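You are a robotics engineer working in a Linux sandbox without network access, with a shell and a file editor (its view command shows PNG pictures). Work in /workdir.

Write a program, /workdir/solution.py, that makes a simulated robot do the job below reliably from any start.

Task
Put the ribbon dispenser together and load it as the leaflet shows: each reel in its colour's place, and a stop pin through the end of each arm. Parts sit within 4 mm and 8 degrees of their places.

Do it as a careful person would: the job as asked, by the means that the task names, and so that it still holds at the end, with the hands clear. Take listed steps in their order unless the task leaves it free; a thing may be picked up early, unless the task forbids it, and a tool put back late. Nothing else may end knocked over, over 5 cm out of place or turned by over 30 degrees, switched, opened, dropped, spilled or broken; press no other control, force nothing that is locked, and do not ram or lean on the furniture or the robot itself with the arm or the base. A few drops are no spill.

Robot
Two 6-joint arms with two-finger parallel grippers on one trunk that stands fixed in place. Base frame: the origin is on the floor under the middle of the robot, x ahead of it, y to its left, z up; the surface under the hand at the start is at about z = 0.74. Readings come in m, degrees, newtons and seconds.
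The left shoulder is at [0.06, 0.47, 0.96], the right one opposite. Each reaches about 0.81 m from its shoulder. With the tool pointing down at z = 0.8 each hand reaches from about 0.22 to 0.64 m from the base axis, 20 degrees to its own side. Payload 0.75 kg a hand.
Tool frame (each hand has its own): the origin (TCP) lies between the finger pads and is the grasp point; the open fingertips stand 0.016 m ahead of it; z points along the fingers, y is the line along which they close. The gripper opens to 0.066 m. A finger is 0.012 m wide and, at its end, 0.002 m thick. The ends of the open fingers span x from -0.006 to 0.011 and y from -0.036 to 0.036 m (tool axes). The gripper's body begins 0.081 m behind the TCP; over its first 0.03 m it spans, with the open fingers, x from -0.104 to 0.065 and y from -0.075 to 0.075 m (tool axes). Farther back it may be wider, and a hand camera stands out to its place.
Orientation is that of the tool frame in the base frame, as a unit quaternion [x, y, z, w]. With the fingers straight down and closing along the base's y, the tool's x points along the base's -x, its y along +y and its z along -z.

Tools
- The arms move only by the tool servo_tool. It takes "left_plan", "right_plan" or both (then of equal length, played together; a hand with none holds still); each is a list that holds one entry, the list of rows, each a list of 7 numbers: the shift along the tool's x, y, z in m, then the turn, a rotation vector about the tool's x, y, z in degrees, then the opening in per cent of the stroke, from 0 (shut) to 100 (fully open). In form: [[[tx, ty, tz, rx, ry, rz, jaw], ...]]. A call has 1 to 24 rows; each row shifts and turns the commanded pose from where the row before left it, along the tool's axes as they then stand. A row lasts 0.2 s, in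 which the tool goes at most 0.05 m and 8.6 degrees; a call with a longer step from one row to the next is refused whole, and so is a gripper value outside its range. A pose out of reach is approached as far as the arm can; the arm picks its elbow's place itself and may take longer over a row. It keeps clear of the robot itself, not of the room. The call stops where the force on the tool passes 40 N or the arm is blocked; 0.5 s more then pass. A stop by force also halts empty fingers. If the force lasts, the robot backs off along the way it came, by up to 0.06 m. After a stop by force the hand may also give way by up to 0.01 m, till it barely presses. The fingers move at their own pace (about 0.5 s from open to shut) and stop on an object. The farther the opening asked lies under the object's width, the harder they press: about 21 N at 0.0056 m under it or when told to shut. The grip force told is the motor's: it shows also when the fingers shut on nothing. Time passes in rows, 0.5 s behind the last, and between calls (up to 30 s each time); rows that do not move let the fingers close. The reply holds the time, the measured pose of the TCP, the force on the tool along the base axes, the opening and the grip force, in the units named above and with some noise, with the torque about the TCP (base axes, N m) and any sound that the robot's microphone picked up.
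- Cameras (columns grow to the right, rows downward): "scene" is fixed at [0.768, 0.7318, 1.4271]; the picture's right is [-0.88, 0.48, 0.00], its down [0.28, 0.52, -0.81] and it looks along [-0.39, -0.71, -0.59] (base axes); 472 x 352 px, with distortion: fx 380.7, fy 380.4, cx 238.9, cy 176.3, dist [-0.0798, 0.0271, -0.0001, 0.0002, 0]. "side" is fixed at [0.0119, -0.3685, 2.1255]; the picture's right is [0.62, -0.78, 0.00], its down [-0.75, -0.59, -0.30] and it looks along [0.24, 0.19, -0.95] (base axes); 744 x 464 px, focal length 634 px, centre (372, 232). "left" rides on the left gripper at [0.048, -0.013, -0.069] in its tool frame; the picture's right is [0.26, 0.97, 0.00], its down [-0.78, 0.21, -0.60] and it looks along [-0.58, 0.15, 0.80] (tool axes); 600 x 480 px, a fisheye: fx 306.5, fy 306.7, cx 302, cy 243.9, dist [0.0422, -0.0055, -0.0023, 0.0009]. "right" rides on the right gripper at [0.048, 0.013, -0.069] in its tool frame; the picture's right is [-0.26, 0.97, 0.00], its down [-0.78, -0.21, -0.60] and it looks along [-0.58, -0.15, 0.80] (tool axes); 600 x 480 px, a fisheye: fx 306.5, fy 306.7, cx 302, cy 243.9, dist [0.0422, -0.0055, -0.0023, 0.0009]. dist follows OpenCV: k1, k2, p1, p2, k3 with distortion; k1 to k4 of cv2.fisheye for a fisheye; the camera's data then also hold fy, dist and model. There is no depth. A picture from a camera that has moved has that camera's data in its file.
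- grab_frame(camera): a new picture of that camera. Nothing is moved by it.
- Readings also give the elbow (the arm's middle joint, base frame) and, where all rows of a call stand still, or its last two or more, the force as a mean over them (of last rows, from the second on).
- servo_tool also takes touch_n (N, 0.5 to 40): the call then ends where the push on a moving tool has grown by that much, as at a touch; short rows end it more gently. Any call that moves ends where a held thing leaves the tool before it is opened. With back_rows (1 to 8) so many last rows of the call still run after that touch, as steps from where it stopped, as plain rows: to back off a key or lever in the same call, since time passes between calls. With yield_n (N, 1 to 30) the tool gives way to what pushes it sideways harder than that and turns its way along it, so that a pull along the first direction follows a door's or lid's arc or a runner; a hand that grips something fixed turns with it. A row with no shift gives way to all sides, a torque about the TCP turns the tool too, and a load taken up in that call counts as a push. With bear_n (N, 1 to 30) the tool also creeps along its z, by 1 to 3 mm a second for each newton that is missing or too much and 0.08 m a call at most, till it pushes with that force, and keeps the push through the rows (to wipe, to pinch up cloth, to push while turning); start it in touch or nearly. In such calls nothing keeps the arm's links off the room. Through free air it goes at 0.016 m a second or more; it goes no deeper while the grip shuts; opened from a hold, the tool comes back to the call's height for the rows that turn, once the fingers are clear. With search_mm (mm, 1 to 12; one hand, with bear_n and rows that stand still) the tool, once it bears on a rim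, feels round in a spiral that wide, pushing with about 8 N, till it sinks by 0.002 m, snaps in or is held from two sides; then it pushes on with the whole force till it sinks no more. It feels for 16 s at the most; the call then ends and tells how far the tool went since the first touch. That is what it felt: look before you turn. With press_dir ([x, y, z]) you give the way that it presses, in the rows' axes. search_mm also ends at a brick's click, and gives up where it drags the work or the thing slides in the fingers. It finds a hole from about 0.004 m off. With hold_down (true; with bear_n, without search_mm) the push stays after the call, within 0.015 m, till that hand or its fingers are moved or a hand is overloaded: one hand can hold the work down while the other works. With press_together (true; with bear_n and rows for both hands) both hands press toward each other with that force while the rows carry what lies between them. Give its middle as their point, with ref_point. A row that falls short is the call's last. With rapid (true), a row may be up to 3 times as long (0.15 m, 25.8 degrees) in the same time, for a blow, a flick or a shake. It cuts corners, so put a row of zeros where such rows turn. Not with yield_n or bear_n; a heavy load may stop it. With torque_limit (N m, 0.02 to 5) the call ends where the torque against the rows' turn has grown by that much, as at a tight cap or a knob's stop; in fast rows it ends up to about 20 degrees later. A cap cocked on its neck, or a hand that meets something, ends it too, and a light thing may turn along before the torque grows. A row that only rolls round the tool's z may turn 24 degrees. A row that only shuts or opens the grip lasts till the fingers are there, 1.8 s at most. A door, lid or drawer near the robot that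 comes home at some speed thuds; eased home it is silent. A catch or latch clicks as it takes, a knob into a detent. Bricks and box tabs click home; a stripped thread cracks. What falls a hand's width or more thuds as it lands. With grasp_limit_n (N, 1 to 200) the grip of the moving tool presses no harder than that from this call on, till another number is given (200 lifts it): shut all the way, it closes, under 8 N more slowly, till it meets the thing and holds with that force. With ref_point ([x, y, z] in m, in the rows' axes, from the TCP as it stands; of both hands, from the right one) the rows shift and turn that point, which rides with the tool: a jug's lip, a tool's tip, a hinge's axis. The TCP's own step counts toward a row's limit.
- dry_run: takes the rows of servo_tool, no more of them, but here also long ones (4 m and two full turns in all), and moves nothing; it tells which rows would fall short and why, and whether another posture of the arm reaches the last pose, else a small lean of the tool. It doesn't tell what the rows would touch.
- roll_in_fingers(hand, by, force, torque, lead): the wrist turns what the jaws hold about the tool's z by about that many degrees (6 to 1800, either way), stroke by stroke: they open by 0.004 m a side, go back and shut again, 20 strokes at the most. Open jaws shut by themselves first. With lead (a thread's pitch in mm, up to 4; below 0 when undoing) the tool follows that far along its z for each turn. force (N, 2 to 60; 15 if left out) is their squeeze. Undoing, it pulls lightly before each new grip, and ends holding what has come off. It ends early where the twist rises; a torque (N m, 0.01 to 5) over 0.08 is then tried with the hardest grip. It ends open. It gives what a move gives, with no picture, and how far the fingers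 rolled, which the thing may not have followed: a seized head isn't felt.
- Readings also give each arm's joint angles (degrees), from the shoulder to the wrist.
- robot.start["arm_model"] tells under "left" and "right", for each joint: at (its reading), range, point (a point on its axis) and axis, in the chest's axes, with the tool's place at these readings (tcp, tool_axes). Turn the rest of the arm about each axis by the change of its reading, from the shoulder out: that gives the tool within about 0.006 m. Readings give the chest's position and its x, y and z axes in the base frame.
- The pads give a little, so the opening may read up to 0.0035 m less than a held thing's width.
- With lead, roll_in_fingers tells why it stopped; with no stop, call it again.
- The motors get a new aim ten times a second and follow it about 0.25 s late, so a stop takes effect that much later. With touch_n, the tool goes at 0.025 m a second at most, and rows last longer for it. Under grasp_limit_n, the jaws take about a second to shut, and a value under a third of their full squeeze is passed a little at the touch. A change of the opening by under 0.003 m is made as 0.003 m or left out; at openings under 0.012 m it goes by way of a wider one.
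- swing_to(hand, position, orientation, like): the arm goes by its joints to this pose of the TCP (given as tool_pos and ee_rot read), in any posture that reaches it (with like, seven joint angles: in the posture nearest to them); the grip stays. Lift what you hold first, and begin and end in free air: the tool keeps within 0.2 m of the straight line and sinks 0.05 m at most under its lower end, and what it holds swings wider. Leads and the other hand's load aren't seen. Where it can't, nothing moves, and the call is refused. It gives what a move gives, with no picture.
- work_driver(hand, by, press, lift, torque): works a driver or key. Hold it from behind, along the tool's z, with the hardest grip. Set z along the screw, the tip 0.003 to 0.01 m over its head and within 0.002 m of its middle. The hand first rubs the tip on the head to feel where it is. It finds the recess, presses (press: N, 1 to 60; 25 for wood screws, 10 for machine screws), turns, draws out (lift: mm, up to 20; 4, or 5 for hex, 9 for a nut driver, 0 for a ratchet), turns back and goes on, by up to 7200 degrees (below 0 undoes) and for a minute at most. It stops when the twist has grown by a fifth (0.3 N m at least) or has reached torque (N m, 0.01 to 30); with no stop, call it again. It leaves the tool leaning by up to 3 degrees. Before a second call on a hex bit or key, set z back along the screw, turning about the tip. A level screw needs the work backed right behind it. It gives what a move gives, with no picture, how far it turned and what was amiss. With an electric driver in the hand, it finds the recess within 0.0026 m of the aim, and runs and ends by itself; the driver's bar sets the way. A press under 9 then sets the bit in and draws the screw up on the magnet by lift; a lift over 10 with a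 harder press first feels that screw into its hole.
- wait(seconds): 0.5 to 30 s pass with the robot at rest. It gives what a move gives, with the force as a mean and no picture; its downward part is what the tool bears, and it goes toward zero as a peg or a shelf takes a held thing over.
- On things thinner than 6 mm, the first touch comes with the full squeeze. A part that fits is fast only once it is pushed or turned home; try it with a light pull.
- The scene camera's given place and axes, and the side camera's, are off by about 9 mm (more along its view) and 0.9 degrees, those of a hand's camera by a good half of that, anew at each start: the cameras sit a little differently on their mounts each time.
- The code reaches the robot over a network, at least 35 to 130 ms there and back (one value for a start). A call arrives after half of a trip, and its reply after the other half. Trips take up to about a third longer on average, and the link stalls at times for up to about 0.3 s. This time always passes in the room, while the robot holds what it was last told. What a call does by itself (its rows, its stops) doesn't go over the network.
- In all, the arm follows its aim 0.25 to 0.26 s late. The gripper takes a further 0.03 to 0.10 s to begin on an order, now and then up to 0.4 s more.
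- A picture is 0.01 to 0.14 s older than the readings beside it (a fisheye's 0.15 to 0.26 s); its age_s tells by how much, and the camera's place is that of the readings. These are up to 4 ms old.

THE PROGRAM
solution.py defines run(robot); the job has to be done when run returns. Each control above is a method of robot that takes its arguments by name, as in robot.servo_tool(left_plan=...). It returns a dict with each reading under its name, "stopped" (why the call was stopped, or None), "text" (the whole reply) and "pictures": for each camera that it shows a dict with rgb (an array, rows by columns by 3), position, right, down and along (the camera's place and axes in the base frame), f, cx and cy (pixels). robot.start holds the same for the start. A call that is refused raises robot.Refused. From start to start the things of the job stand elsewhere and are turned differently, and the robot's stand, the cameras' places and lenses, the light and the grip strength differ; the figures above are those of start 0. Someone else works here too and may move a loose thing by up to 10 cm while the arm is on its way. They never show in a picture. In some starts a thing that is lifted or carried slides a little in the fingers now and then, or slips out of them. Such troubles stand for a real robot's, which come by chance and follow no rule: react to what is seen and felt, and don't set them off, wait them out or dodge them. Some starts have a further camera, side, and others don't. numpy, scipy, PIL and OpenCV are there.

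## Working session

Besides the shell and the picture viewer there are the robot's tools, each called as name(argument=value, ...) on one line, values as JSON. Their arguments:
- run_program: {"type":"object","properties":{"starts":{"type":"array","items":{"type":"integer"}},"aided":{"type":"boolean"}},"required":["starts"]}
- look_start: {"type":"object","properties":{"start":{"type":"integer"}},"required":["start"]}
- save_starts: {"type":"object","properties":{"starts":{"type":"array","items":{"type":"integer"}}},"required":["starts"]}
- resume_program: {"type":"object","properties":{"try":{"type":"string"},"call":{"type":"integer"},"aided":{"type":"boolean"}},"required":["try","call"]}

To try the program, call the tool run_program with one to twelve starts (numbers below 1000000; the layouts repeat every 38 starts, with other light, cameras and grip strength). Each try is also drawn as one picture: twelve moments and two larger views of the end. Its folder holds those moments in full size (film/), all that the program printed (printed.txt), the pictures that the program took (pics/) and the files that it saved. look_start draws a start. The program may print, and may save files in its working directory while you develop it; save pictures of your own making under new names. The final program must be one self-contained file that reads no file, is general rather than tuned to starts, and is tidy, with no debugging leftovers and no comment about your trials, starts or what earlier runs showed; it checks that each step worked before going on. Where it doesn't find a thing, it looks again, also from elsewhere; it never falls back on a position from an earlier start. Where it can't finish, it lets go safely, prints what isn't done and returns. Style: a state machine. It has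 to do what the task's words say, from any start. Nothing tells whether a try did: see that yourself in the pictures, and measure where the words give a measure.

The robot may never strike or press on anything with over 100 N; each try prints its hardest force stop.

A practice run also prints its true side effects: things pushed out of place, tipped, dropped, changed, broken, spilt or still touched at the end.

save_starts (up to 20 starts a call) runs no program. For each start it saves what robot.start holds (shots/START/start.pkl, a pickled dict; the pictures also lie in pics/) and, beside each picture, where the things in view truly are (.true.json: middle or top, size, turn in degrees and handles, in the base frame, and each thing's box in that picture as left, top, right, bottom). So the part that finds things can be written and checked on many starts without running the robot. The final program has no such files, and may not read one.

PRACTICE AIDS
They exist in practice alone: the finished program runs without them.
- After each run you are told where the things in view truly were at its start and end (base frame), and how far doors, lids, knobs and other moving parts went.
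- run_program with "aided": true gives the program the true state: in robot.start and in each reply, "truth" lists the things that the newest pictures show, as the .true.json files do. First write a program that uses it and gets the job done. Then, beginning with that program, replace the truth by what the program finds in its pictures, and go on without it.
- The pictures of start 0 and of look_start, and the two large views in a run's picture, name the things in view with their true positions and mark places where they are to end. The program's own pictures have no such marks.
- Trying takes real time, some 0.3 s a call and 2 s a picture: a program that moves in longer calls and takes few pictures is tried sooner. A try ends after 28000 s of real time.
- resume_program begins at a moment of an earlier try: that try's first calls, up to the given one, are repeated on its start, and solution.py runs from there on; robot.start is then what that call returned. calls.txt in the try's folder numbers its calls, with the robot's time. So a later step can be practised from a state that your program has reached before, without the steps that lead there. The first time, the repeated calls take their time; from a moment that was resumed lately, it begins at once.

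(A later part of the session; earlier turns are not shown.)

```bash
cd /workdir && ls && wc -l src/* && cat src/f_motion.py
```

```text
__pycache__
ba.py
ba16.pkl
base.py
build.py
core.py
dbg.py
ed.py
exp.py
exp1.py
exp2.py
lg.sh
mont.py
pics
pinlib.py
runs
sh.py
shots
solution.py
src
start0
t0.py
t1.py
t10.py
t11.py
t12.py
t13.py
t14.py
t15.py
t16.py
t17.py
t18.py
t19.py
t2.py
t20.py
t21.py
t22.py
t23.py
t3.py
t4.py
t5.py
t6.py
t7.py
t8.py
v
  210 src/a_geometry.py
  185 src/b_shapes.py
  208 src/c_vision.py
  197 src/d_world.py
  282 src/e_finding.py
  268 src/f_motion.py
  518 src/g_job.py
   83 src/z_dev.py
 1951 total


# ---------------------------------------------------------------- keeping clear

class Trouble(Exception):
    """A step can't be done or didn't work."""


class Room:
    """What one arm, with what it holds, has to keep clear of as things stand now."""

    def __init__(self, world, hand, width=None, ignore=(), load=None):
        self.world, self.hand = world, hand
        held = [part for part in world.parts if part.parent is world.tool[hand]]
        loads = [(part.shape, part.pose) for part in held if part not in ignore] if load is None else [load]
        self.balls = np.vstack([hand_balls(world.chain[hand].width if width is None else width)]
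                               + [carry(T, shape.balls) for shape, T in loads])
        solids = [np.array([[0, 0, 1, -TABLE]]), TRUNK] + world.fences
        for part in world.parts:
            if part not in held and part not in ignore and not part.lost:
                T = world.pose(part)
                solids += [np.c_[planes[:, :3] @ T[:3, :3].T, planes[:, 3] - planes[:, :3] @ T[:3, :3].T @ T[:3, 3]]
                           for planes in part.shape.solids]
        self.planes = np.vstack(solids).astype(np.float32)
        self.starts = np.cumsum([0] + [len(planes) for planes in solids[:-1]])
        far = world.chain[OTHER[hand]]
        self.far = self.body(far.hand, far.joints, hand_balls(far.width))

    def body(self, hand, joints, balls):
        return np.vstack([carry(self.world.tool_at(hand, joints), balls), arm_balls(hand, joints)])

    def gap(self, joints, apart=0.025):
        """The least distance from things at these joint angles; from the other arm, what is over apart."""
        balls = self.body(self.hand, joints, self.balls)
        heights = np.c_[balls[:, :3], np.ones(len(balls))].astype(np.float32) @ self.planes.T
        things = (np.maximum.reduceat(heights, self.starts, axis=1).min(1) - balls[:, 3]).min()
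        arm = (cdist(balls[:, :3], self.far[:, :3]) - balls[:, 3:] - self.far[:, 3]).min()
        return min(things, arm - apart)

    def free(self, a, b, margin):
        """Whether the straight way of the joints is clear; near its ends it may be as tight as they are."""
        length = np.abs(b - a) @ LEVERS
        ends = self.gap(a) - 0.002, self.gap(b) - 0.002
        for s in np.linspace(0, 1, int(length / 0.02) + 2)[1:-1]:
            wanted = min(margin, ends[0] + 0.1 * s * length, ends[1] + 0.1 * (1 - s) * length)
            if self.gap(a + s * (b - a)) < wanted:
                return False
        return True

    def route(self, start, goal, margin=0.025):
        """Joint angles to pass on the way to a goal, the goal included."""
        if self.free(start, goal, margin):
            return [goal]
        world, hand, random = self.world, self.hand, self.world.random
        ends = [world.tool_at(hand, q) for q in (start, goal)]
        for attempt in range(200):
            rise = min(0.03 + 0.02 * attempt, random.uniform(0.06, 0.25))
            scatter = min(0.004 * attempt, 0.08)
            vias = [world.joints_for(hand, shift(rise * (Z - 0.3 * T[:3, 2]) + scatter * random.standard_normal(3)) @ T
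                                     @ turn(3 * scatter * random.standard_normal(3))) for T in ends]
            vias = [q for q in vias if q is not None and self.gap(q) > margin]
            for way in [[q] for q in vias] + [vias] * (len(vias) == 2):
                if all(self.free(a, b, margin) for a, b in zip([start] + way, way + [goal])):
                    return way + [goal]
        raise Trouble(f'no clear way for the {hand} arm')


# ---------------------------------------------------------------- driving the arms

LEVERS = np.array([0.6, 0.6, 0.45, 0.2, 0.22, 0.1])
STIFFNESS = np.array([43, 265, 227, 78, 37, 10.4])
SCATTER = rad([0.06, 0.08, 0.1, 0.1, 0.09, 0.12])


def wrist_radius(q):
    return UPPER_ARM[0] * np.cos(q[1]) + UPPER_ARM[2] * np.sin(q[1]) + FOREARM * np.sin(q[1] + q[2])


def sag(q):
    """How far the command of each joint lies from where the arm's weight lets it rest."""
    return rad([0.0, -2.52 * wrist_radius(q), -0.18 - 0.9 * wrist_radius(q), 0.0, 0.0, 0.0])


def play(hand, q):
    """How far the command of each joint has to lead it before its friction lets it move."""
    return rad([0.28 - 0.045 * SIDE[hand], 1.6 * wrist_radius(q), 0.48, 0.13, 0.12, 0.3])


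class Arm:
    """One arm. Its joints stick: each trails its command by its play, to either side of a slowly changing lag."""

    def __init__(self, rig, hand):
        self.rig, self.world, self.hand = rig, rig.world, hand
        self.tool, self.chain = self.world.tool[hand], self.world.chain[hand]
        self.opening, self.lag = STROKE, np.zeros(6)
        self.relax()

    @property
    def pose(self):
        return self.world.pose(self.tool)

    @property
    def force(self):
        reply = self.rig.reply
        return np.array(reply.get(self.hand + '_mean force', reply[self.hand + '_contact_force']))

    @property
    def width(self):
        return self.chain.width

    def at_rest(self):
        """The command at which the joints stay where they are without straining."""
        return self.chain.joints + sag(self.chain.joints) + self.lag

    def reach(self, T):
        joints = self.world.joints_for(self.hand, T, 0.0)
        if joints is None:
            raise Trouble(f'out of reach for the {self.hand} arm')
        return joints

    def relax(self):
        """Takes in that the robot has given up its command and rests where it is."""
        self.command, self.command_known, self.strain = self.at_rest(), False, np.zeros(6)
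        self.aim = forward(self.hand, self.command)

    def row(self, T):
        """The row that takes the commanded pose to T, in the round numbers that the robot works with."""
        step = twist_of(inverse(self.aim) @ T)
        way, spin = step[:3].round(4), deg(step[3:]).round(1)
        self.aim = self.aim @ nudge(np.r_[way, rad(spin)])
        return [*way.tolist(), *spin.tolist(), round(100 * self.opening / STROKE, 1)]

    def send(self, commands, **options):
        """Commands joint angles, as rows of tool steps. Gives whether all rows ran."""
        path = [self.command]
        for goal in commands:
            start = path[-1]
            step = twist_of(inverse(forward(self.hand, start)) @ forward(self.hand, goal))
            n = max(norm(step[:3]) / 0.03, norm(step[3:]) / rad(6), np.abs(goal - start).sum() / rad(12), 1)
            path += list(np.linspace(start, goal, int(np.ceil(n)) + 1)[1:])
        for first in range(1, len(path), 24):
            rows = [self.row(forward(self.hand, q)) for q in path[first:first + 24]]
            reply = self.rig.call('servo_tool', **{self.hand + '_plan': [rows]}, **options)
            self.command = path[first + len(rows) - 1]
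            if reply['stopped'] or 'short' in reply['text']:
                self.relax()
                return False
        return True

    def follow(self, path, free=True, **options):
        """Leads the joints through some angles, making up for their play. In free air the lag is learnt."""
        start = last = self.chain.joints.copy()
        lead, way, commands = self.command - self.strain - start, np.zeros(6), []
        self.strain = np.zeros(6)
        for joints in path:
            moving = np.abs(joints - last) > rad(0.02)
            way = np.where(moving, np.sign(joints - last), way)
            lead = np.where(moving, sag(joints) + self.lag + way * play(self.hand, joints), lead)
            commands.append(joints + lead)
            last = np.where(moving, joints, last)
        done = self.send(commands, **options)
        if done and free and self.command_known:
            self.lag += 0.4 * (way != 0) * (self.command - self.at_rest() - way * play(self.hand, last))
        return done

    def glide(self, T, step=0.01, **options):
        """Moves the tool along a straight line."""
        return self.follow([self.reach(P) for P in line(self.pose, T, step)], **options)

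    def bear(self, goal, force, point, **options):
        """Leads the tool to a pose in touch with something, on which a point of it then exerts a force."""
        poses = line(self.pose, goal, 0.002, rad(1))
        poses += poses[-1:] * (5 - len(poses))
        last, way, commands = self.chain.joints, np.zeros(6), []
        for k, T in enumerate(poses):
            joints, push = self.reach(T), force @ T[:3, :3]
            strain = np.r_[push, np.cross(point, push)] @ jacobian(self.hand, joints) / STIFFNESS
            way = np.clip(way + (joints - last) / rad(0.1), -1, 1)
            share = min(1.0, (k + 1) / (0.6 * len(poses)))
            lead = sag(joints) + self.lag + way * play(self.hand, joints)
            commands.append(joints + lead + share * strain + (1 - share) * self.strain)
            last = joints
        self.strain = strain
        return self.send(commands, **options)

    def anchor(self):
        """Makes the command known again by giving it as a pose in the base frame."""
        T, s, q = forward(self.hand, self.command), SIDE[self.hand], deg(self.command).tolist()
        position, quaternion = T[:3, 3].round(4), Rotation.from_matrix(T[:3, :3]).as_quat().round(3)
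        try:
            reply = self.rig.call('swing_to', hand=self.hand, position=position.tolist(), orientation=quaternion.tolist(),
                                  like=[-s * q[0], q[1], 0.0, q[2], -s * q[3], q[4], -s * q[5]])
        except self.rig.robot.Refused:
            return
        self.aim = shift(position) @ turn(Rotation.from_quat(quaternion).as_rotvec())
        self.command_known = not reply['stopped']

    def travel(self, T, ignore=()):
        """Takes the tool through free air to a pose, round whatever stands in the way."""
        goal = self.reach(T)
        for _ in range(3):
            room = Room(self.world, self.hand, ignore=ignore)
            if not self.command_known and room.gap(self.chain.joints) > 0.015:
                self.anchor()
            way = room.route(self.chain.joints, goal)
            before = ([self.chain.joints] + way)[-2]
            rest = np.abs(goal - before) @ LEVERS
            ease = [goal + (before - goal) * left / rest for left in (0.03, 0.015, 0.005) if left < rest]
            if self.follow(way[:-1] + ease + [goal]):
                if not self.command_known and room.gap(self.chain.joints) > 0.015:
                    self.anchor()
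                return
        raise Trouble(f'the {self.hand} arm was stopped on its way')

    def miss(self, T, point):
        """The twist that takes a frame fixed in the tool to where it is when the tool is at T."""
        return twist_of(inverse(self.pose @ point) @ T @ point)

    def trim(self, T, point, tolerance, free=True):
        """One small step toward T, by those joints whose own scatter does the least harm to the point."""
        J = adjoint(inverse(point)) @ jacobian(self.hand, self.chain.joints) / tolerance[:, None]
        wanted, best = self.miss(T, point) / tolerance, (np.inf, None)
        for used in itertools.product((False, True), repeat=6):
            part = J * used
            step = np.linalg.solve(part.T @ part + np.eye(6) / rad(8) ** 2, part.T @ wanted)
            cost = norm(part @ step - wanted) ** 2 + norm(part * SCATTER) ** 2
            best = min(best, (cost, step), key=lambda pair: pair[0])
        return self.follow([self.chain.joints + best[1] * k for k in (0.6, 1.0)], free)

    def settle(self, T, mm=1.0, degrees=1.5, point=np.eye(4), tries=6):
        """Trims until a frame fixed in the tool is within the tolerances, given along and about its own axes."""
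        tolerance = np.sqrt(np.diag(spread(np.array(mm), np.array(degrees))))
        for _ in range(tries):
            if np.abs(self.miss(T, point) / tolerance).max() < 1:
                return True
            self.trim(T, point, tolerance)
        return np.abs(self.miss(T, point) / tolerance).max() < 1

    def grip(self, opening, force=200):
        self.opening = float(np.clip(opening, 0, STROKE))
        self.send([self.command], grasp_limit_n=force)


class Rig:
    """The robot's controls, with every reply passed on to the estimate."""

    def __init__(self, robot, world):
        self.robot, self.world = robot, world
        self.take(robot.start)
        self.arms = {hand: Arm(self, hand) for hand in SIDE}

    def take(self, reply):
        self.reply = reply
        for hand in SIDE:
            self.world.track(hand, read_joints(reply, hand), reply[hand + '_gripper_width'])

    def call(self, tool, **arguments):
        self.take(getattr(self.robot, tool)(**arguments))
        return self.reply

    def view(self, hand):
        """A picture from a hand's camera, taken when the arms are at rest."""
        self.call('wait', seconds=0.5)
        picture = self.robot.grab_frame(camera=hand)['pictures'][hand]
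        chain = self.world.chain[hand]
        view = View(picture, hand, chain.joints, chain.width)
        self.world.begin(view)
        return view
```

```bash
cd /workdir && cat src/g_job.py
```

```text
# ---------------------------------------------------------------- the job

# The leaflet's steps after the upright: the part, its rod, the side as seen from the front, and how many
# reels lie between it and the plate.
STEPS = [('cream', 'upper', -1, 0), ('teal', 'upper', 1, 0), ('pink', 'upper', -1, 1), ('brown', 'upper', 1, 1),
         ('first pin', 'upper', -1, 2), ('second pin', 'upper', 1, 2),
         ('yellow', 'lower', -1, 0), ('green', 'lower', 1, 0), ('orange', 'lower', -1, 1), ('blue', 'lower', 1, 1),
         ('red', 'lower', -1, 2), ('purple', 'lower', 1, 2), ('third pin', 'lower', -1, 3), ('fourth pin', 'lower', 1, 3)]
HAND_FOR = {-1: 'left', 1: 'right'}
DOWN = frame(0 * Z, -Z, Y)
# Where the left hand looks from (x, y, z, tilt, yaw); the right hand's poses mirror these.
LOOKOUTS = [(0.30, 0.30, 1.03, -10, 0), (0.45, 0.32, 1.02, -15, 15), (0.50, 0.22, 1.02, -5, -50),
            (0.38, 0.08, 1.02, -10, -10)]
PARK = (0.25, 0.42, 1.05, 0, -20)


def lookout(hand, x, y, z, tilt, yaw):
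    return standing(x, SIDE[hand] * y, z, SIDE[hand] * rad(yaw)) @ turn(-Y * rad(tilt)) @ DOWN


def leaning(position, lean, toward, roll=0.0):
    """A tool pose that points down, leaning toward a heading; without roll, its camera is underneath."""
    return standing(*position, toward) @ turn(-Y * lean) @ DOWN @ turn(Z * roll)


def reel_hold(tilt=rad(30)):
    """The tool's pose on a reel: across it, tilted; at 30 degrees its camera looks down the bore."""
    return leaning([0, 0, 0.001], tilt, 0, np.pi) @ shift([-0.004, 0, -0.010])


def pin_hold(lean, height):
    """The tool's pose on a pin: its fingertips end at a height on the head, and its camera sees the shaft."""
    return leaning([0, 0, height], lean, 0) @ shift([-0.005, 0, -0.016])


REEL_HOLD = reel_hold()


def backed(T, distance):
    return T @ shift(-distance * Z)


def raised(T, distance):
    return shift(distance * Z) @ T


def slide(start, end):
    """The poses of a flat thing that is first shifted and then turned."""
    middle = standing(*end[:3, 3], yaw_of(start))
    return line(start, middle, 0.012) + line(middle, end, 0.012, rad(5))


def choose(options, merit, complaint):
    """The option of the highest merit; options that can't be done have a merit of minus infinity."""
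    merits = [merit(*option) for option in options]
    if max(merits, default=-np.inf) == -np.inf:
        raise Trouble(complaint)
    return options[int(np.argmax(merits))]


class Job:
    """The state machine. Each state is a method that gives the name of the next."""

    def __init__(self, robot):
        self.world = World()
        self.rig, self.scene = Rig(robot, self.world), Scene(self.world)
        self.arms, self.state, self.site, self.step = self.rig.arms, 'survey', None, 0

    # ------------------------------------------------------------ looking

    def part(self, name):
        if not self.scene.known(name):
            raise Trouble(f'the {name} has not been found')
        return self.scene.named[name]

    def where(self, name):
        return self.world.pose(self.part(name))

    def look(self, hand, *names):
        """Takes a picture and follows what it shows. Gives whether the named parts were all seen."""
        view = self.rig.view(hand)
        self.scene.outcome = {}
        parts = [self.part(name) for name in names]
        seen = [self.scene.refit(view, part) for part in parts]
        self.scene.follow(view, but=parts)
        return all(seen)

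    def stir(self):
        """Takes in that the foot may have been shoved, and that the upright may have rocked in it."""
        foot, upright = self.part('foot'), self.part('upright')
        self.world.loosen(foot, sliding(2, 1))
        if upright.parent is foot:
            self.world.loosen(upright, spread(0.03, np.array([0.2, 0.8, 0.1])))

    def park(self, hand):
        arm, T = self.arms[hand], lookout(hand, *PARK)
        if norm((arm.pose - T)[:3, 3]) > 0.03:
            arm.travel(T)

    def watch(self, hand, points, side, distance=0.15):
        """Brings a hand's camera to where it sees some points well, if it can from about the given side."""
        arm, mount = self.arms[hand], self.world.camera[hand].pose
        arm.opening, room, target = STROKE, Room(self.world, hand, STROKE), np.mean(points, axis=0)
        sight = inverse(frame(mount[:3, 3], [-0.2, 0.1 * SIDE[hand], 1], Y))
        options = []
        for swing, rise, roll, further in itertools.product(rad(np.arange(-60, 61, 15)), rad([0, 12, 25, 40]),
                                                            rad([0, 45, -45, 180]), (0, 0.04, 0.09)):
            camera = leaning(target, angle_between(side, Z) - rise, bearing(-side) + swing, roll)
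            options.append((-abs(swing) / 2 - rise - abs(roll) / 20 - 6 * further,
                            backed(camera, distance + further) @ sight))
        for _, T in sorted(options, key=lambda option: -option[0] - self.ease(hand, option[1])):
            joints = self.world.joints_for(hand, T, rad(5))
            if joints is not None and room.gap(joints) > 0.025:
                screens = self.world.screens(hand, camera=T @ mount)
                if not screens.hide(apply(inverse(T @ mount), points)).any():
                    return arm.travel(T)
        raise Trouble(f'the {hand} camera has no place to look from')

    def ease(self, hand, *poses):
        """How far the arm stays from its limits in some poses, up to a comfortable margin."""
        joints = [self.world.joints_for(hand, T, rad(5)) for T in poses]
        if any(q is None for q in joints) or np.abs(np.diff(joints, axis=0)).max(initial=0) > rad(200):
            return -np.inf
        return min(rad(25), *map(leeway, joints))

    def survey(self):
        self.park('right')
        for hand in SIDE:
            views = []
            for place, opening in zip(LOOKOUTS, (0.066, 0.066, 0.066, 0.03)):
                self.arms[hand].opening = opening
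                self.arms[hand].travel(lookout(hand, *place))
                views.append(self.rig.view(hand))
                self.world.observe_fingers(views[-1])
                self.scene.scan(views[-1])
            if hand == 'left':
                self.scene.find_upright(views)
            self.park(hand)
        back = apply(self.where('right board'), [0.19, 0, 0])
        self.world.fences = [solid(box([back[0], -0.6, TABLE], [0.95, 0.05, 1.07]))]
        self.site = self.choose_site()
        return 'place_foot'

    # ------------------------------------------------------------ the foot

    def choose_site(self):
        """A place for the foot, between the boards and near the robot, where both hands reach its arms."""
        left, right = (self.where(hand + ' board') for hand in SIDE)
        x = (apply(left, [-0.15, -0.12, 0])[0] + apply(right, [-0.15, 0.12, 0])[0]) / 2 + 0.075
        low, high = (apply(T, [x - T[0, 3], s * 0.12, 0])[1] + s * 0.143 for T, s in ((right, 1), (left, -1)))
        return standing(x, np.clip(0.25 * (0.35 - x), low, high), FOOT_TOP, -np.pi / 2)

    def place_foot(self):
        """Slides and turns the foot on the table, with the fingertips in its slot, till the slot points at the robot."""
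        foot, start = self.part('foot'), self.where('foot')
        goal = FOOT.nearest(self.site, start)
        far = norm((goal - start)[:2, 3]) > 0.015
        if not far and abs(wrap(yaw_of(goal) - yaw_of(start))) < rad(8):
            return 'take_upright'
        options = []
        for hand in SIDE:
            for lean, roll in itertools.product(rad([-10, 0, 10]), (0, np.pi)):
                hold = leaning([0, 0, -0.011], lean, 0, roll) @ shift([-0.0035, 0, -0.016])
                options.append((1 - abs(lean), hand, 0.040, hold, goal))
            away = bearing(start[:3, 3] - SHOULDER[hand]) - yaw_of(start)
            for lean, roll in itertools.product(rad([15, 22, 30, 38]), rad([0, 90, -90]) if far else ()):
                hold = leaning([0, 0, -0.008], lean, away, roll) @ shift([-0.004, 0, -0.016])
                options.append((-lean / 2, hand, 0.0, hold, standing(*goal[:3, 3], yaw_of(start))))

        def merit(bonus, hand, _, hold, end):
            return bonus + self.ease(hand, *(raised(T @ hold, 0.03) for T in [start] + slide(start, end)))

        _, hand, opening, hold, end = choose(options, merit, 'the foot is out of reach')
        arm = self.arms[hand]
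        self.park(OTHER[hand])
        arm.opening = 0.04
        arm.travel(raised(start @ hold, 0.04))
        if not self.look(hand, 'foot'):
            raise Trouble('the foot is not where it was')
        arm.opening, start = opening, self.where('foot')
        arm.glide(raised(start @ hold, 0.018))
        arm.settle(raised(start @ hold, 0.018), mm=[1.5, 1.5, 3], degrees=3)
        arm.glide(start @ hold, step=0.004, free=False)
        if arm.miss(start @ hold, np.eye(4))[2] > 0.006:
            raise Trouble('the fingers missed the slot')
        beyond = end @ turn(Z * np.clip(wrap(yaw_of(end) - yaw_of(start)), -rad(4), rad(4)))
        arm.follow([arm.reach(T @ hold) for T in slide(start, beyond)], free=False)
        reached = arm.pose @ inverse(hold)
        self.world.put(foot, None, standing(*reached[:2, 3], FOOT_TOP, yaw_of(reached)),
                       standing_doubt(FOOT, 5, 3 if opening else 8))
        arm.glide(raised(arm.pose, 0.04), free=False)
        arm.opening = STROKE
        arm.travel(raised(arm.pose, 0.05))
        if not self.look(hand, 'foot'):
            raise Trouble('the foot is not where it was put')
        return 'place_foot'

    # ------------------------------------------------------------ the upright

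    def seat(self):
        """Where the upright belongs: in the foot's slot, with its front toward the robot."""
        return FOOT.nearest(self.where('foot'), self.site)

    def take_upright(self):
        arm, upright = self.arms['left'], self.part('upright')
        start, seat, options = self.where('upright'), self.seat(), []
        for lean, across, roll in itertools.product(rad(np.arange(-20, 36, 5)), rad(np.arange(-25, 26, 5)), (0, np.pi)):
            pivot = shift([PLATE_HALF * np.sign(across), 0, -TENON_DEPTH])
            options.append((-0.1 * abs(lean - rad(15)) - 3 * abs(across) - 0.02 * roll,
                            pivot @ turn(Y * across) @ inverse(pivot),
                            leaning([0, 0.004, 0.070], lean, np.pi / 2, roll) @ shift(-0.004 * X)))

        def merit(bonus, tip, hold):
            grasp = start @ tip @ hold
            return bonus + min(self.ease('left', backed(grasp, 0.07), grasp, raised(grasp, 0.03)),
                               self.ease('left', raised(seat @ hold, 0.04), seat @ hold))

        _, tip, hold = choose(options, merit, 'the upright is out of reach')
        self.park('right')
        arm.opening = STROKE
        arm.travel(backed(start @ tip @ hold, 0.07))
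        if not self.look('left', 'upright'):
            raise Trouble('the upright is not where it was')
        arm.glide(self.where('upright') @ tip @ hold)
        self.look('left', 'upright')
        arm.settle(self.where('upright') @ tip @ hold, mm=[3, 1, 3], degrees=2)
        arm.grip(0)
        self.world.put(upright, arm.tool, inverse(tip) @ inverse(hold), spread(np.array([1, 2, 2]), np.array([1, 1, 1])))
        arm.glide(raised(arm.pose, 0.03), free=False)
        if not self.look('left', 'upright'):
            raise Trouble('the upright is not in the hand')
        return 'seat_upright'

    def seat_upright(self):
        """Dips a corner of the tenon into the slot, slides it against two walls, straightens it and pushes it home."""
        arm, upright = self.arms['left'], self.part('upright')
        mouth = shift([-PLATE_HALF, -0.03, 0])
        corner = shift(-TENON_DEPTH * Z) @ mouth

        def at(mm, sideways=0, forward=0):
            return (self.seat() @ mouth @ shift(np.array(mm) * MM) @ turn(rad([forward, -sideways, 0]))
                    @ inverse(upright.pose @ corner))

        def bear(T, force):
            arm.bear(T, self.seat()[:3, :3] @ force, (upright.pose @ corner)[:3, 3])
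            self.stir()

        def depth():
            if not self.look('right', 'foot', 'upright'):
                raise Trouble('the tenon and its slot do not show')
            log('==', tp(inverse(self.seat() @ mouth) @ self.world.pose(upright) @ corner), tp(self.seat())[[0, 1, 5]])
            return -(inverse(self.seat()) @ self.world.pose(upright) @ corner)[2, 3]

        arm.travel(at([4, 7, 15], 5, 5))
        self.watch('right', apply(self.seat(), box([0.0095, -0.03, 0.001], [0.0096, 0.03, 0.015])), unit([-0.7, -0.7, 0.5]))
        for _ in range(4):
            depth()
            arm.glide(at([5, 7, 3], 5, 5), step=0.003)
            arm.settle(at([5, 7, 3], 5, 5), mm=[1.2, 2, 1.5], degrees=[1, 1, 0.7], point=upright.pose @ corner)
            bear(at([5, 7, -1.2], 5, 5), [0, 0, -3])
            bear(at([0, 7, -3], 5, 5), [-1.5, 0, -3])
            if depth() > 0.002:
                bear(at([0, 7, -4.6], 0, 5), [0, 0, -3])
                bear(at([0, 0, -5.5], 0, 5), [0, -1.5, -3])
                depth()
                bear(at([0, 0, -9]), [0, -1, -4])
                bear(at([0, 0, -20]), [0, 0, -6])
                if depth() > 0.01:
                    bear(at([0, 0, -20]), [0, 0, -20])
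                    bear(at([0, 0, -20]), [0, 0, 0])
                    if depth() > TENON_DEPTH - 0.0015:
                        break
            arm.glide(raised(arm.pose, max(depth(), 0) + 0.012), step=0.004, free=False)
        else:
            raise Trouble('the tenon does not go into its slot')
        arm.grip(0.04)
        foot = self.part('foot')
        self.world.put(upright, foot, inverse(self.where('foot')) @ self.seat(), spread(0.15, 0.2))
        arm.glide(backed(arm.pose, 0.06), free=False)
        self.stir()
        if not self.look('right', 'upright', 'foot'):
            raise Trouble('the upright did not stay in its slot')
        self.park('right')
        return 'next_step'

    def next_step(self):
        if self.step == len(STEPS):
            return 'finish'
        return 'take_pin' if STEPS[self.step][0] in PINS else 'take_reel'

    def finish(self):
        for hand in SIDE:
            self.park(hand)
        return None

    # ------------------------------------------------------------ the reels

    def on_rod(self, out):
        """A frame on the present step's rod, in the upright's frame: some way out, z outward, y level."""
        _, rod, side, _ = STEPS[self.step]
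        return frame([side * out, *RODS[rod][:2]], side * X, side * Y)

    def holder(self, part):
        return next((hand for hand in SIDE if part.parent is self.world.tool[hand]), None)

    def take(self, name, hands, hold, opening):
        """Picks a reel or a pin up, by the first of the hands that reaches it. Gives that hand."""
        part = self.part(name)
        rooms = {hand: Room(self.world, hand, opening, ignore=[part]) for hand in hands}

        def grasp(spin):
            return shift(self.where(name)[:3, 3]) @ turn(Z * spin) @ hold

        def merit(hand, spin):
            T, arm = grasp(spin), self.arms[hand]
            ease = self.ease(hand, raised(T, 0.05), T)
            if ease == -np.inf or rooms[hand].gap(arm.reach(T)) < 0.002:
                return -np.inf
            gap = rooms[hand].gap(arm.reach(raised(T, 0.012)))
            return ease + 40 * min(gap, 0.015) - 2 * hands.index(hand) - 0.05 * abs(arm.reach(T)[5])

        hand, spin = choose(list(itertools.product(hands, rad(np.arange(0, 360, 10)))), merit, f'{name} is out of reach')
        arm = self.arms[hand]
        self.park(OTHER[hand])
        arm.opening = opening
        arm.travel(raised(grasp(spin), 0.05))
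        if not self.look(hand, name):
            raise Trouble(f'{name} is not where it was')
        arm.glide(raised(grasp(spin), 0.022))
        arm.settle(raised(grasp(spin), 0.022), mm=2.5, degrees=3)
        arm.glide(grasp(spin), step=0.005)
        arm.settle(grasp(spin), mm=[1.2, 2, 1.2] if part.shape is REEL else 1.0, degrees=3, tries=5)
        self.close_on(hand, part, hold)
        arm.glide(raised(arm.pose, 0.04), step=0.005)
        if not self.look(hand, name):
            raise Trouble(f'{name} is not in the hand')
        log('in hand', tp(hold @ part.pose), sd(self.world.doubt(part, self.world.camera[hand])), arm.width)
        return hand

    def close_on(self, hand, part, hold):
        arm = self.arms[hand]
        arm.grip(0)
        if not -0.005 < arm.width - 2 * (REEL_RADIUS if part.shape is REEL else PIN_RADIUS) < 0.002:
            raise Trouble(f'the fingers missed {part.name}')
        self.world.put(part, arm.tool, inverse(hold), spread(2, np.array([2, 2, 0.1])))

    def take_reel(self):
        name, _, side, _ = STEPS[self.step]
        hand = self.take(name, [HAND_FOR[side], HAND_FOR[-side]], REEL_HOLD, STROKE)
        return 'thread_reel' if hand == HAND_FOR[side] else 'hand_over'

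    def hand_over(self):
        name, _, side, _ = STEPS[self.step]
        reel, hand = self.part(name), HAND_FOR[side]
        taker, giver = self.arms[hand], self.arms[OTHER[hand]]
        options = []
        for x, spin, quarter in itertools.product((0.04, 0.08, 0.12), rad(np.arange(-90, 91, 15)), (1, -1)):
            place = frame([self.site[0, 3] + x, 0, 0.97], -SIDE[hand] * Y, SIDE[hand] * X) @ turn(Z * spin)
            options.append((place, turn(np.pi * Y) @ turn(Z * quarter * np.pi / 2) @ REEL_HOLD))

        def merit(place, hold):
            given, taken = place @ inverse(reel.pose), place @ hold
            return (min(self.ease(giver.hand, given), self.ease(hand, place @ shift(-0.05 * Z) @ hold, taken))
                    - 0.2 * (given[2, 2] + taken[2, 2]))

        place, hold = choose(options, merit, 'the hands can not meet')
        giver.travel(place @ inverse(reel.pose))
        taker.opening = STROKE
        taker.travel(self.where(name) @ shift(-0.05 * Z) @ hold)
        if not self.look(hand, name):
            raise Trouble(f'the {name} reel is not in the hand')
        taker.glide(self.where(name) @ shift(-0.022 * Z) @ hold)
        taker.settle(self.where(name) @ shift(-0.022 * Z) @ hold, mm=2, degrees=3)
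        taker.glide(self.where(name) @ hold, step=0.005)
        taker.settle(self.where(name) @ hold, mm=1.5, degrees=3, tries=3)
        away = self.where(name)[:3, 2]
        self.close_on(hand, reel, REEL_HOLD)
        giver.grip(STROKE)
        giver.glide(shift(0.05 * away) @ giver.pose)
        self.park(giver.hand)
        if not self.look(hand, name):
            raise Trouble(f'the {name} reel is not in the hand')
        log('in hand', tp(REEL_HOLD @ reel.pose), sd(self.world.doubt(reel, self.world.camera[hand])))
        return 'thread_reel'

    def thread_reel(self):
        name, rod, side, rank = STEPS[self.step]
        reel, upright, hand = self.part(name), self.part('upright'), HAND_FOR[side]
        arm, start, home = self.arms[hand], RODS[rod][3] + REEL_WIDTH / 2, PLATE_HALF + (rank + 0.5) * REEL_WIDTH

        def at(out, up=0.0):
            return raised(self.where('upright') @ self.on_rod(out) @ inverse(reel.pose), up)

        def out():
            if not self.look(hand, name, 'upright'):
                raise Trouble(f'the {name} reel and its rod do not show')
            log('==', tp(inverse(self.on_rod(start)) @ self.world.pose(reel, upright)), sd(self.world.doubt(reel, upright)), tp(self.where('upright'))[[0, 1, 5]])
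            return side * self.world.pose(reel, upright)[0, 3]

        arm.travel(at(start + 0.015, 0.04))
        out()
        for _ in range(6):
            arm.glide(at(start + 0.012))
            out()
            arm.glide(at(start + 0.003), step=0.003)
            arm.settle(at(start + 0.003), mm=[0.6, 0.6, 2], degrees=[1.2, 1.2, 5], point=reel.pose)
            arm.glide(at(start - 0.008), step=0.002, free=False)
            self.stir()
            if out() < start - 0.004:
                break
        else:
            raise Trouble(f'the {name} reel does not go onto its rod')
        arm.glide(at(max(home - 0.001, RODS[rod][3] - 0.06)), step=0.005, free=False)
        self.stir()
        reached = out()
        arm.grip(STROKE)
        self.world.put(reel, upright, self.on_rod(reached), spread(np.array([0.4, 0.4, 1.5]), np.array([1, 1, 0.1])))
        arm.glide(shift(0.04 * self.where(name)[:3, 2] + 0.02 * Z) @ arm.pose)
        self.stir()
        return 'push_reel'

    def push_reel(self):
        """Checks how far in a reel sits on its rod, and pushes it home with the fingertips on either side of the rod."""
        name, _, side, rank = STEPS[self.step]
        reel, upright, hand = self.part(name), self.part('upright'), HAND_FOR[side]
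        arm, home = self.arms[hand], PLATE_HALF + (rank + 0.5) * REEL_WIDTH

        def at(out):
            return (self.where('upright') @ self.on_rod(out + REEL_WIDTH / 2) @ leaning(0 * Z, rad(50), 0, np.pi)
                    @ shift([0.001, 0, -0.016]))

        for _ in range(4):
            if not self.look(hand, name, 'upright'):
                raise Trouble(f'the {name} reel does not show on its rod')
            out = side * reel.pose[0, 3]
            log('home?', home, out, sd(self.world.doubt(reel, upright)))
            if out < home + 0.002:
                self.step += 1
                return 'next_step'
            arm.opening = STROKE
            arm.travel(at(out + 0.025))
            arm.grip(0.026)
            arm.glide(at(home - 0.002), step=0.004, free=False)
            self.stir()
            arm.glide(at(home + 0.03))
            self.world.put(reel, upright, self.on_rod(home), spread(np.array([0.4, 0.4, 2.5]), np.array([1, 1, 0.1])))
        raise Trouble(f'the {name} reel does not go home')

    # ------------------------------------------------------------ the pins

    def socket(self):
        """The mouth of the present step's hole in the upright's frame; z points up and x to the robot's left."""
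        _, rod, side, _ = STEPS[self.step]
        y, z, hole, _ = RODS[rod]
        return standing(side * hole, y, z + ROD_RADIUS, np.pi)

    def take_pin(self):
        """Only the right hand reaches the pins. For a left end it leans over the reels and holds the pin high up."""
        name, _, side, _ = STEPS[self.step]
        home = self.where('upright') @ self.socket()

        def merit(lean, hold):
            return self.ease('right', raised(home @ hold, 0.04), home @ hold) - 0.6 * lean

        leans, height = (rad([25, 30]), 0.007) if side > 0 else (rad([28, 32, 36, 40, 44]), 0.010)
        _, hold = choose([(lean, pin_hold(lean, height)) for lean in leans], merit, 'the hole is out of reach')
        self.take(name, ['right'], hold, 0.03)
        return 'fit_pin'

    def fit_pin(self):
        """Lowers the pin onto its hole, correcting the aim after each miss, and lets it go when it is in."""
        name, _, side, _ = STEPS[self.step]
        arm, pin, upright, socket = self.arms['right'], self.part(name), self.part('upright'), self.socket()
        end = shift(-PIN_SHAFT * Z)

        def at(aside, height):
            return self.where('upright') @ socket @ shift([*aside, height]) @ inverse(pin.pose @ end)

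        def tip():
            if side < 0:
                self.look('right', name)
            if not self.look(HAND_FOR[side], 'upright', name):
                raise Trouble('the pin and its hole do not show')
            log('==', tp(inverse(socket) @ self.world.pose(pin, upright) @ end), sd(self.world.doubt(pin, upright))[:3])
            return (inverse(socket) @ self.world.pose(pin, upright) @ end)[:3, 3]

        aim = np.zeros(2)
        arm.travel(at(aim, 0.025))
        if side < 0:
            self.watch('left', apply(self.where('upright') @ socket, [0.002 * Z, 0.03 * Z]), unit([-0.3, 1, 0.6]), 0.12)
        tip()
        for attempt in range(16):
            arm.glide(at(aim, 0.009), step=0.003)
            tip()
            probe = 0.0002 * np.sqrt(max(attempt - 2, 0)) * heading(2.4 * attempt)[:2]
            arm.glide(at(aim + probe, -0.0035), step=0.0025, free=False)
            self.stir()
            reached = tip()
            if reached[2] < -0.0018 and norm(reached[:2]) < 0.002:
                break
            aim = np.clip(aim - 0.5 * (reached[:2] - probe), -0.002, 0.002)
            arm.glide(raised(arm.pose, 0.008 - reached[2]), step=0.003, free=False)
            self.stir()
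        else:
            raise Trouble('the pin does not go into its hole')
        depth = PIN_SHAFT - 0.001 if side > 0 else 0.006
        arm.glide(raised(arm.pose, -depth - reached[2]), step=0.002, free=False)
        self.stir()
        tip()
        arm.grip(0.024)
        self.world.put(pin, upright, socket, spread(np.array([0.3, 0.3, 3]), np.array([1, 1, 0.1])))
        arm.glide(raised(backed(arm.pose, 0.02), 0.015))
        self.stir()
        tip()
        self.step += 1
        return 'next_step'
```

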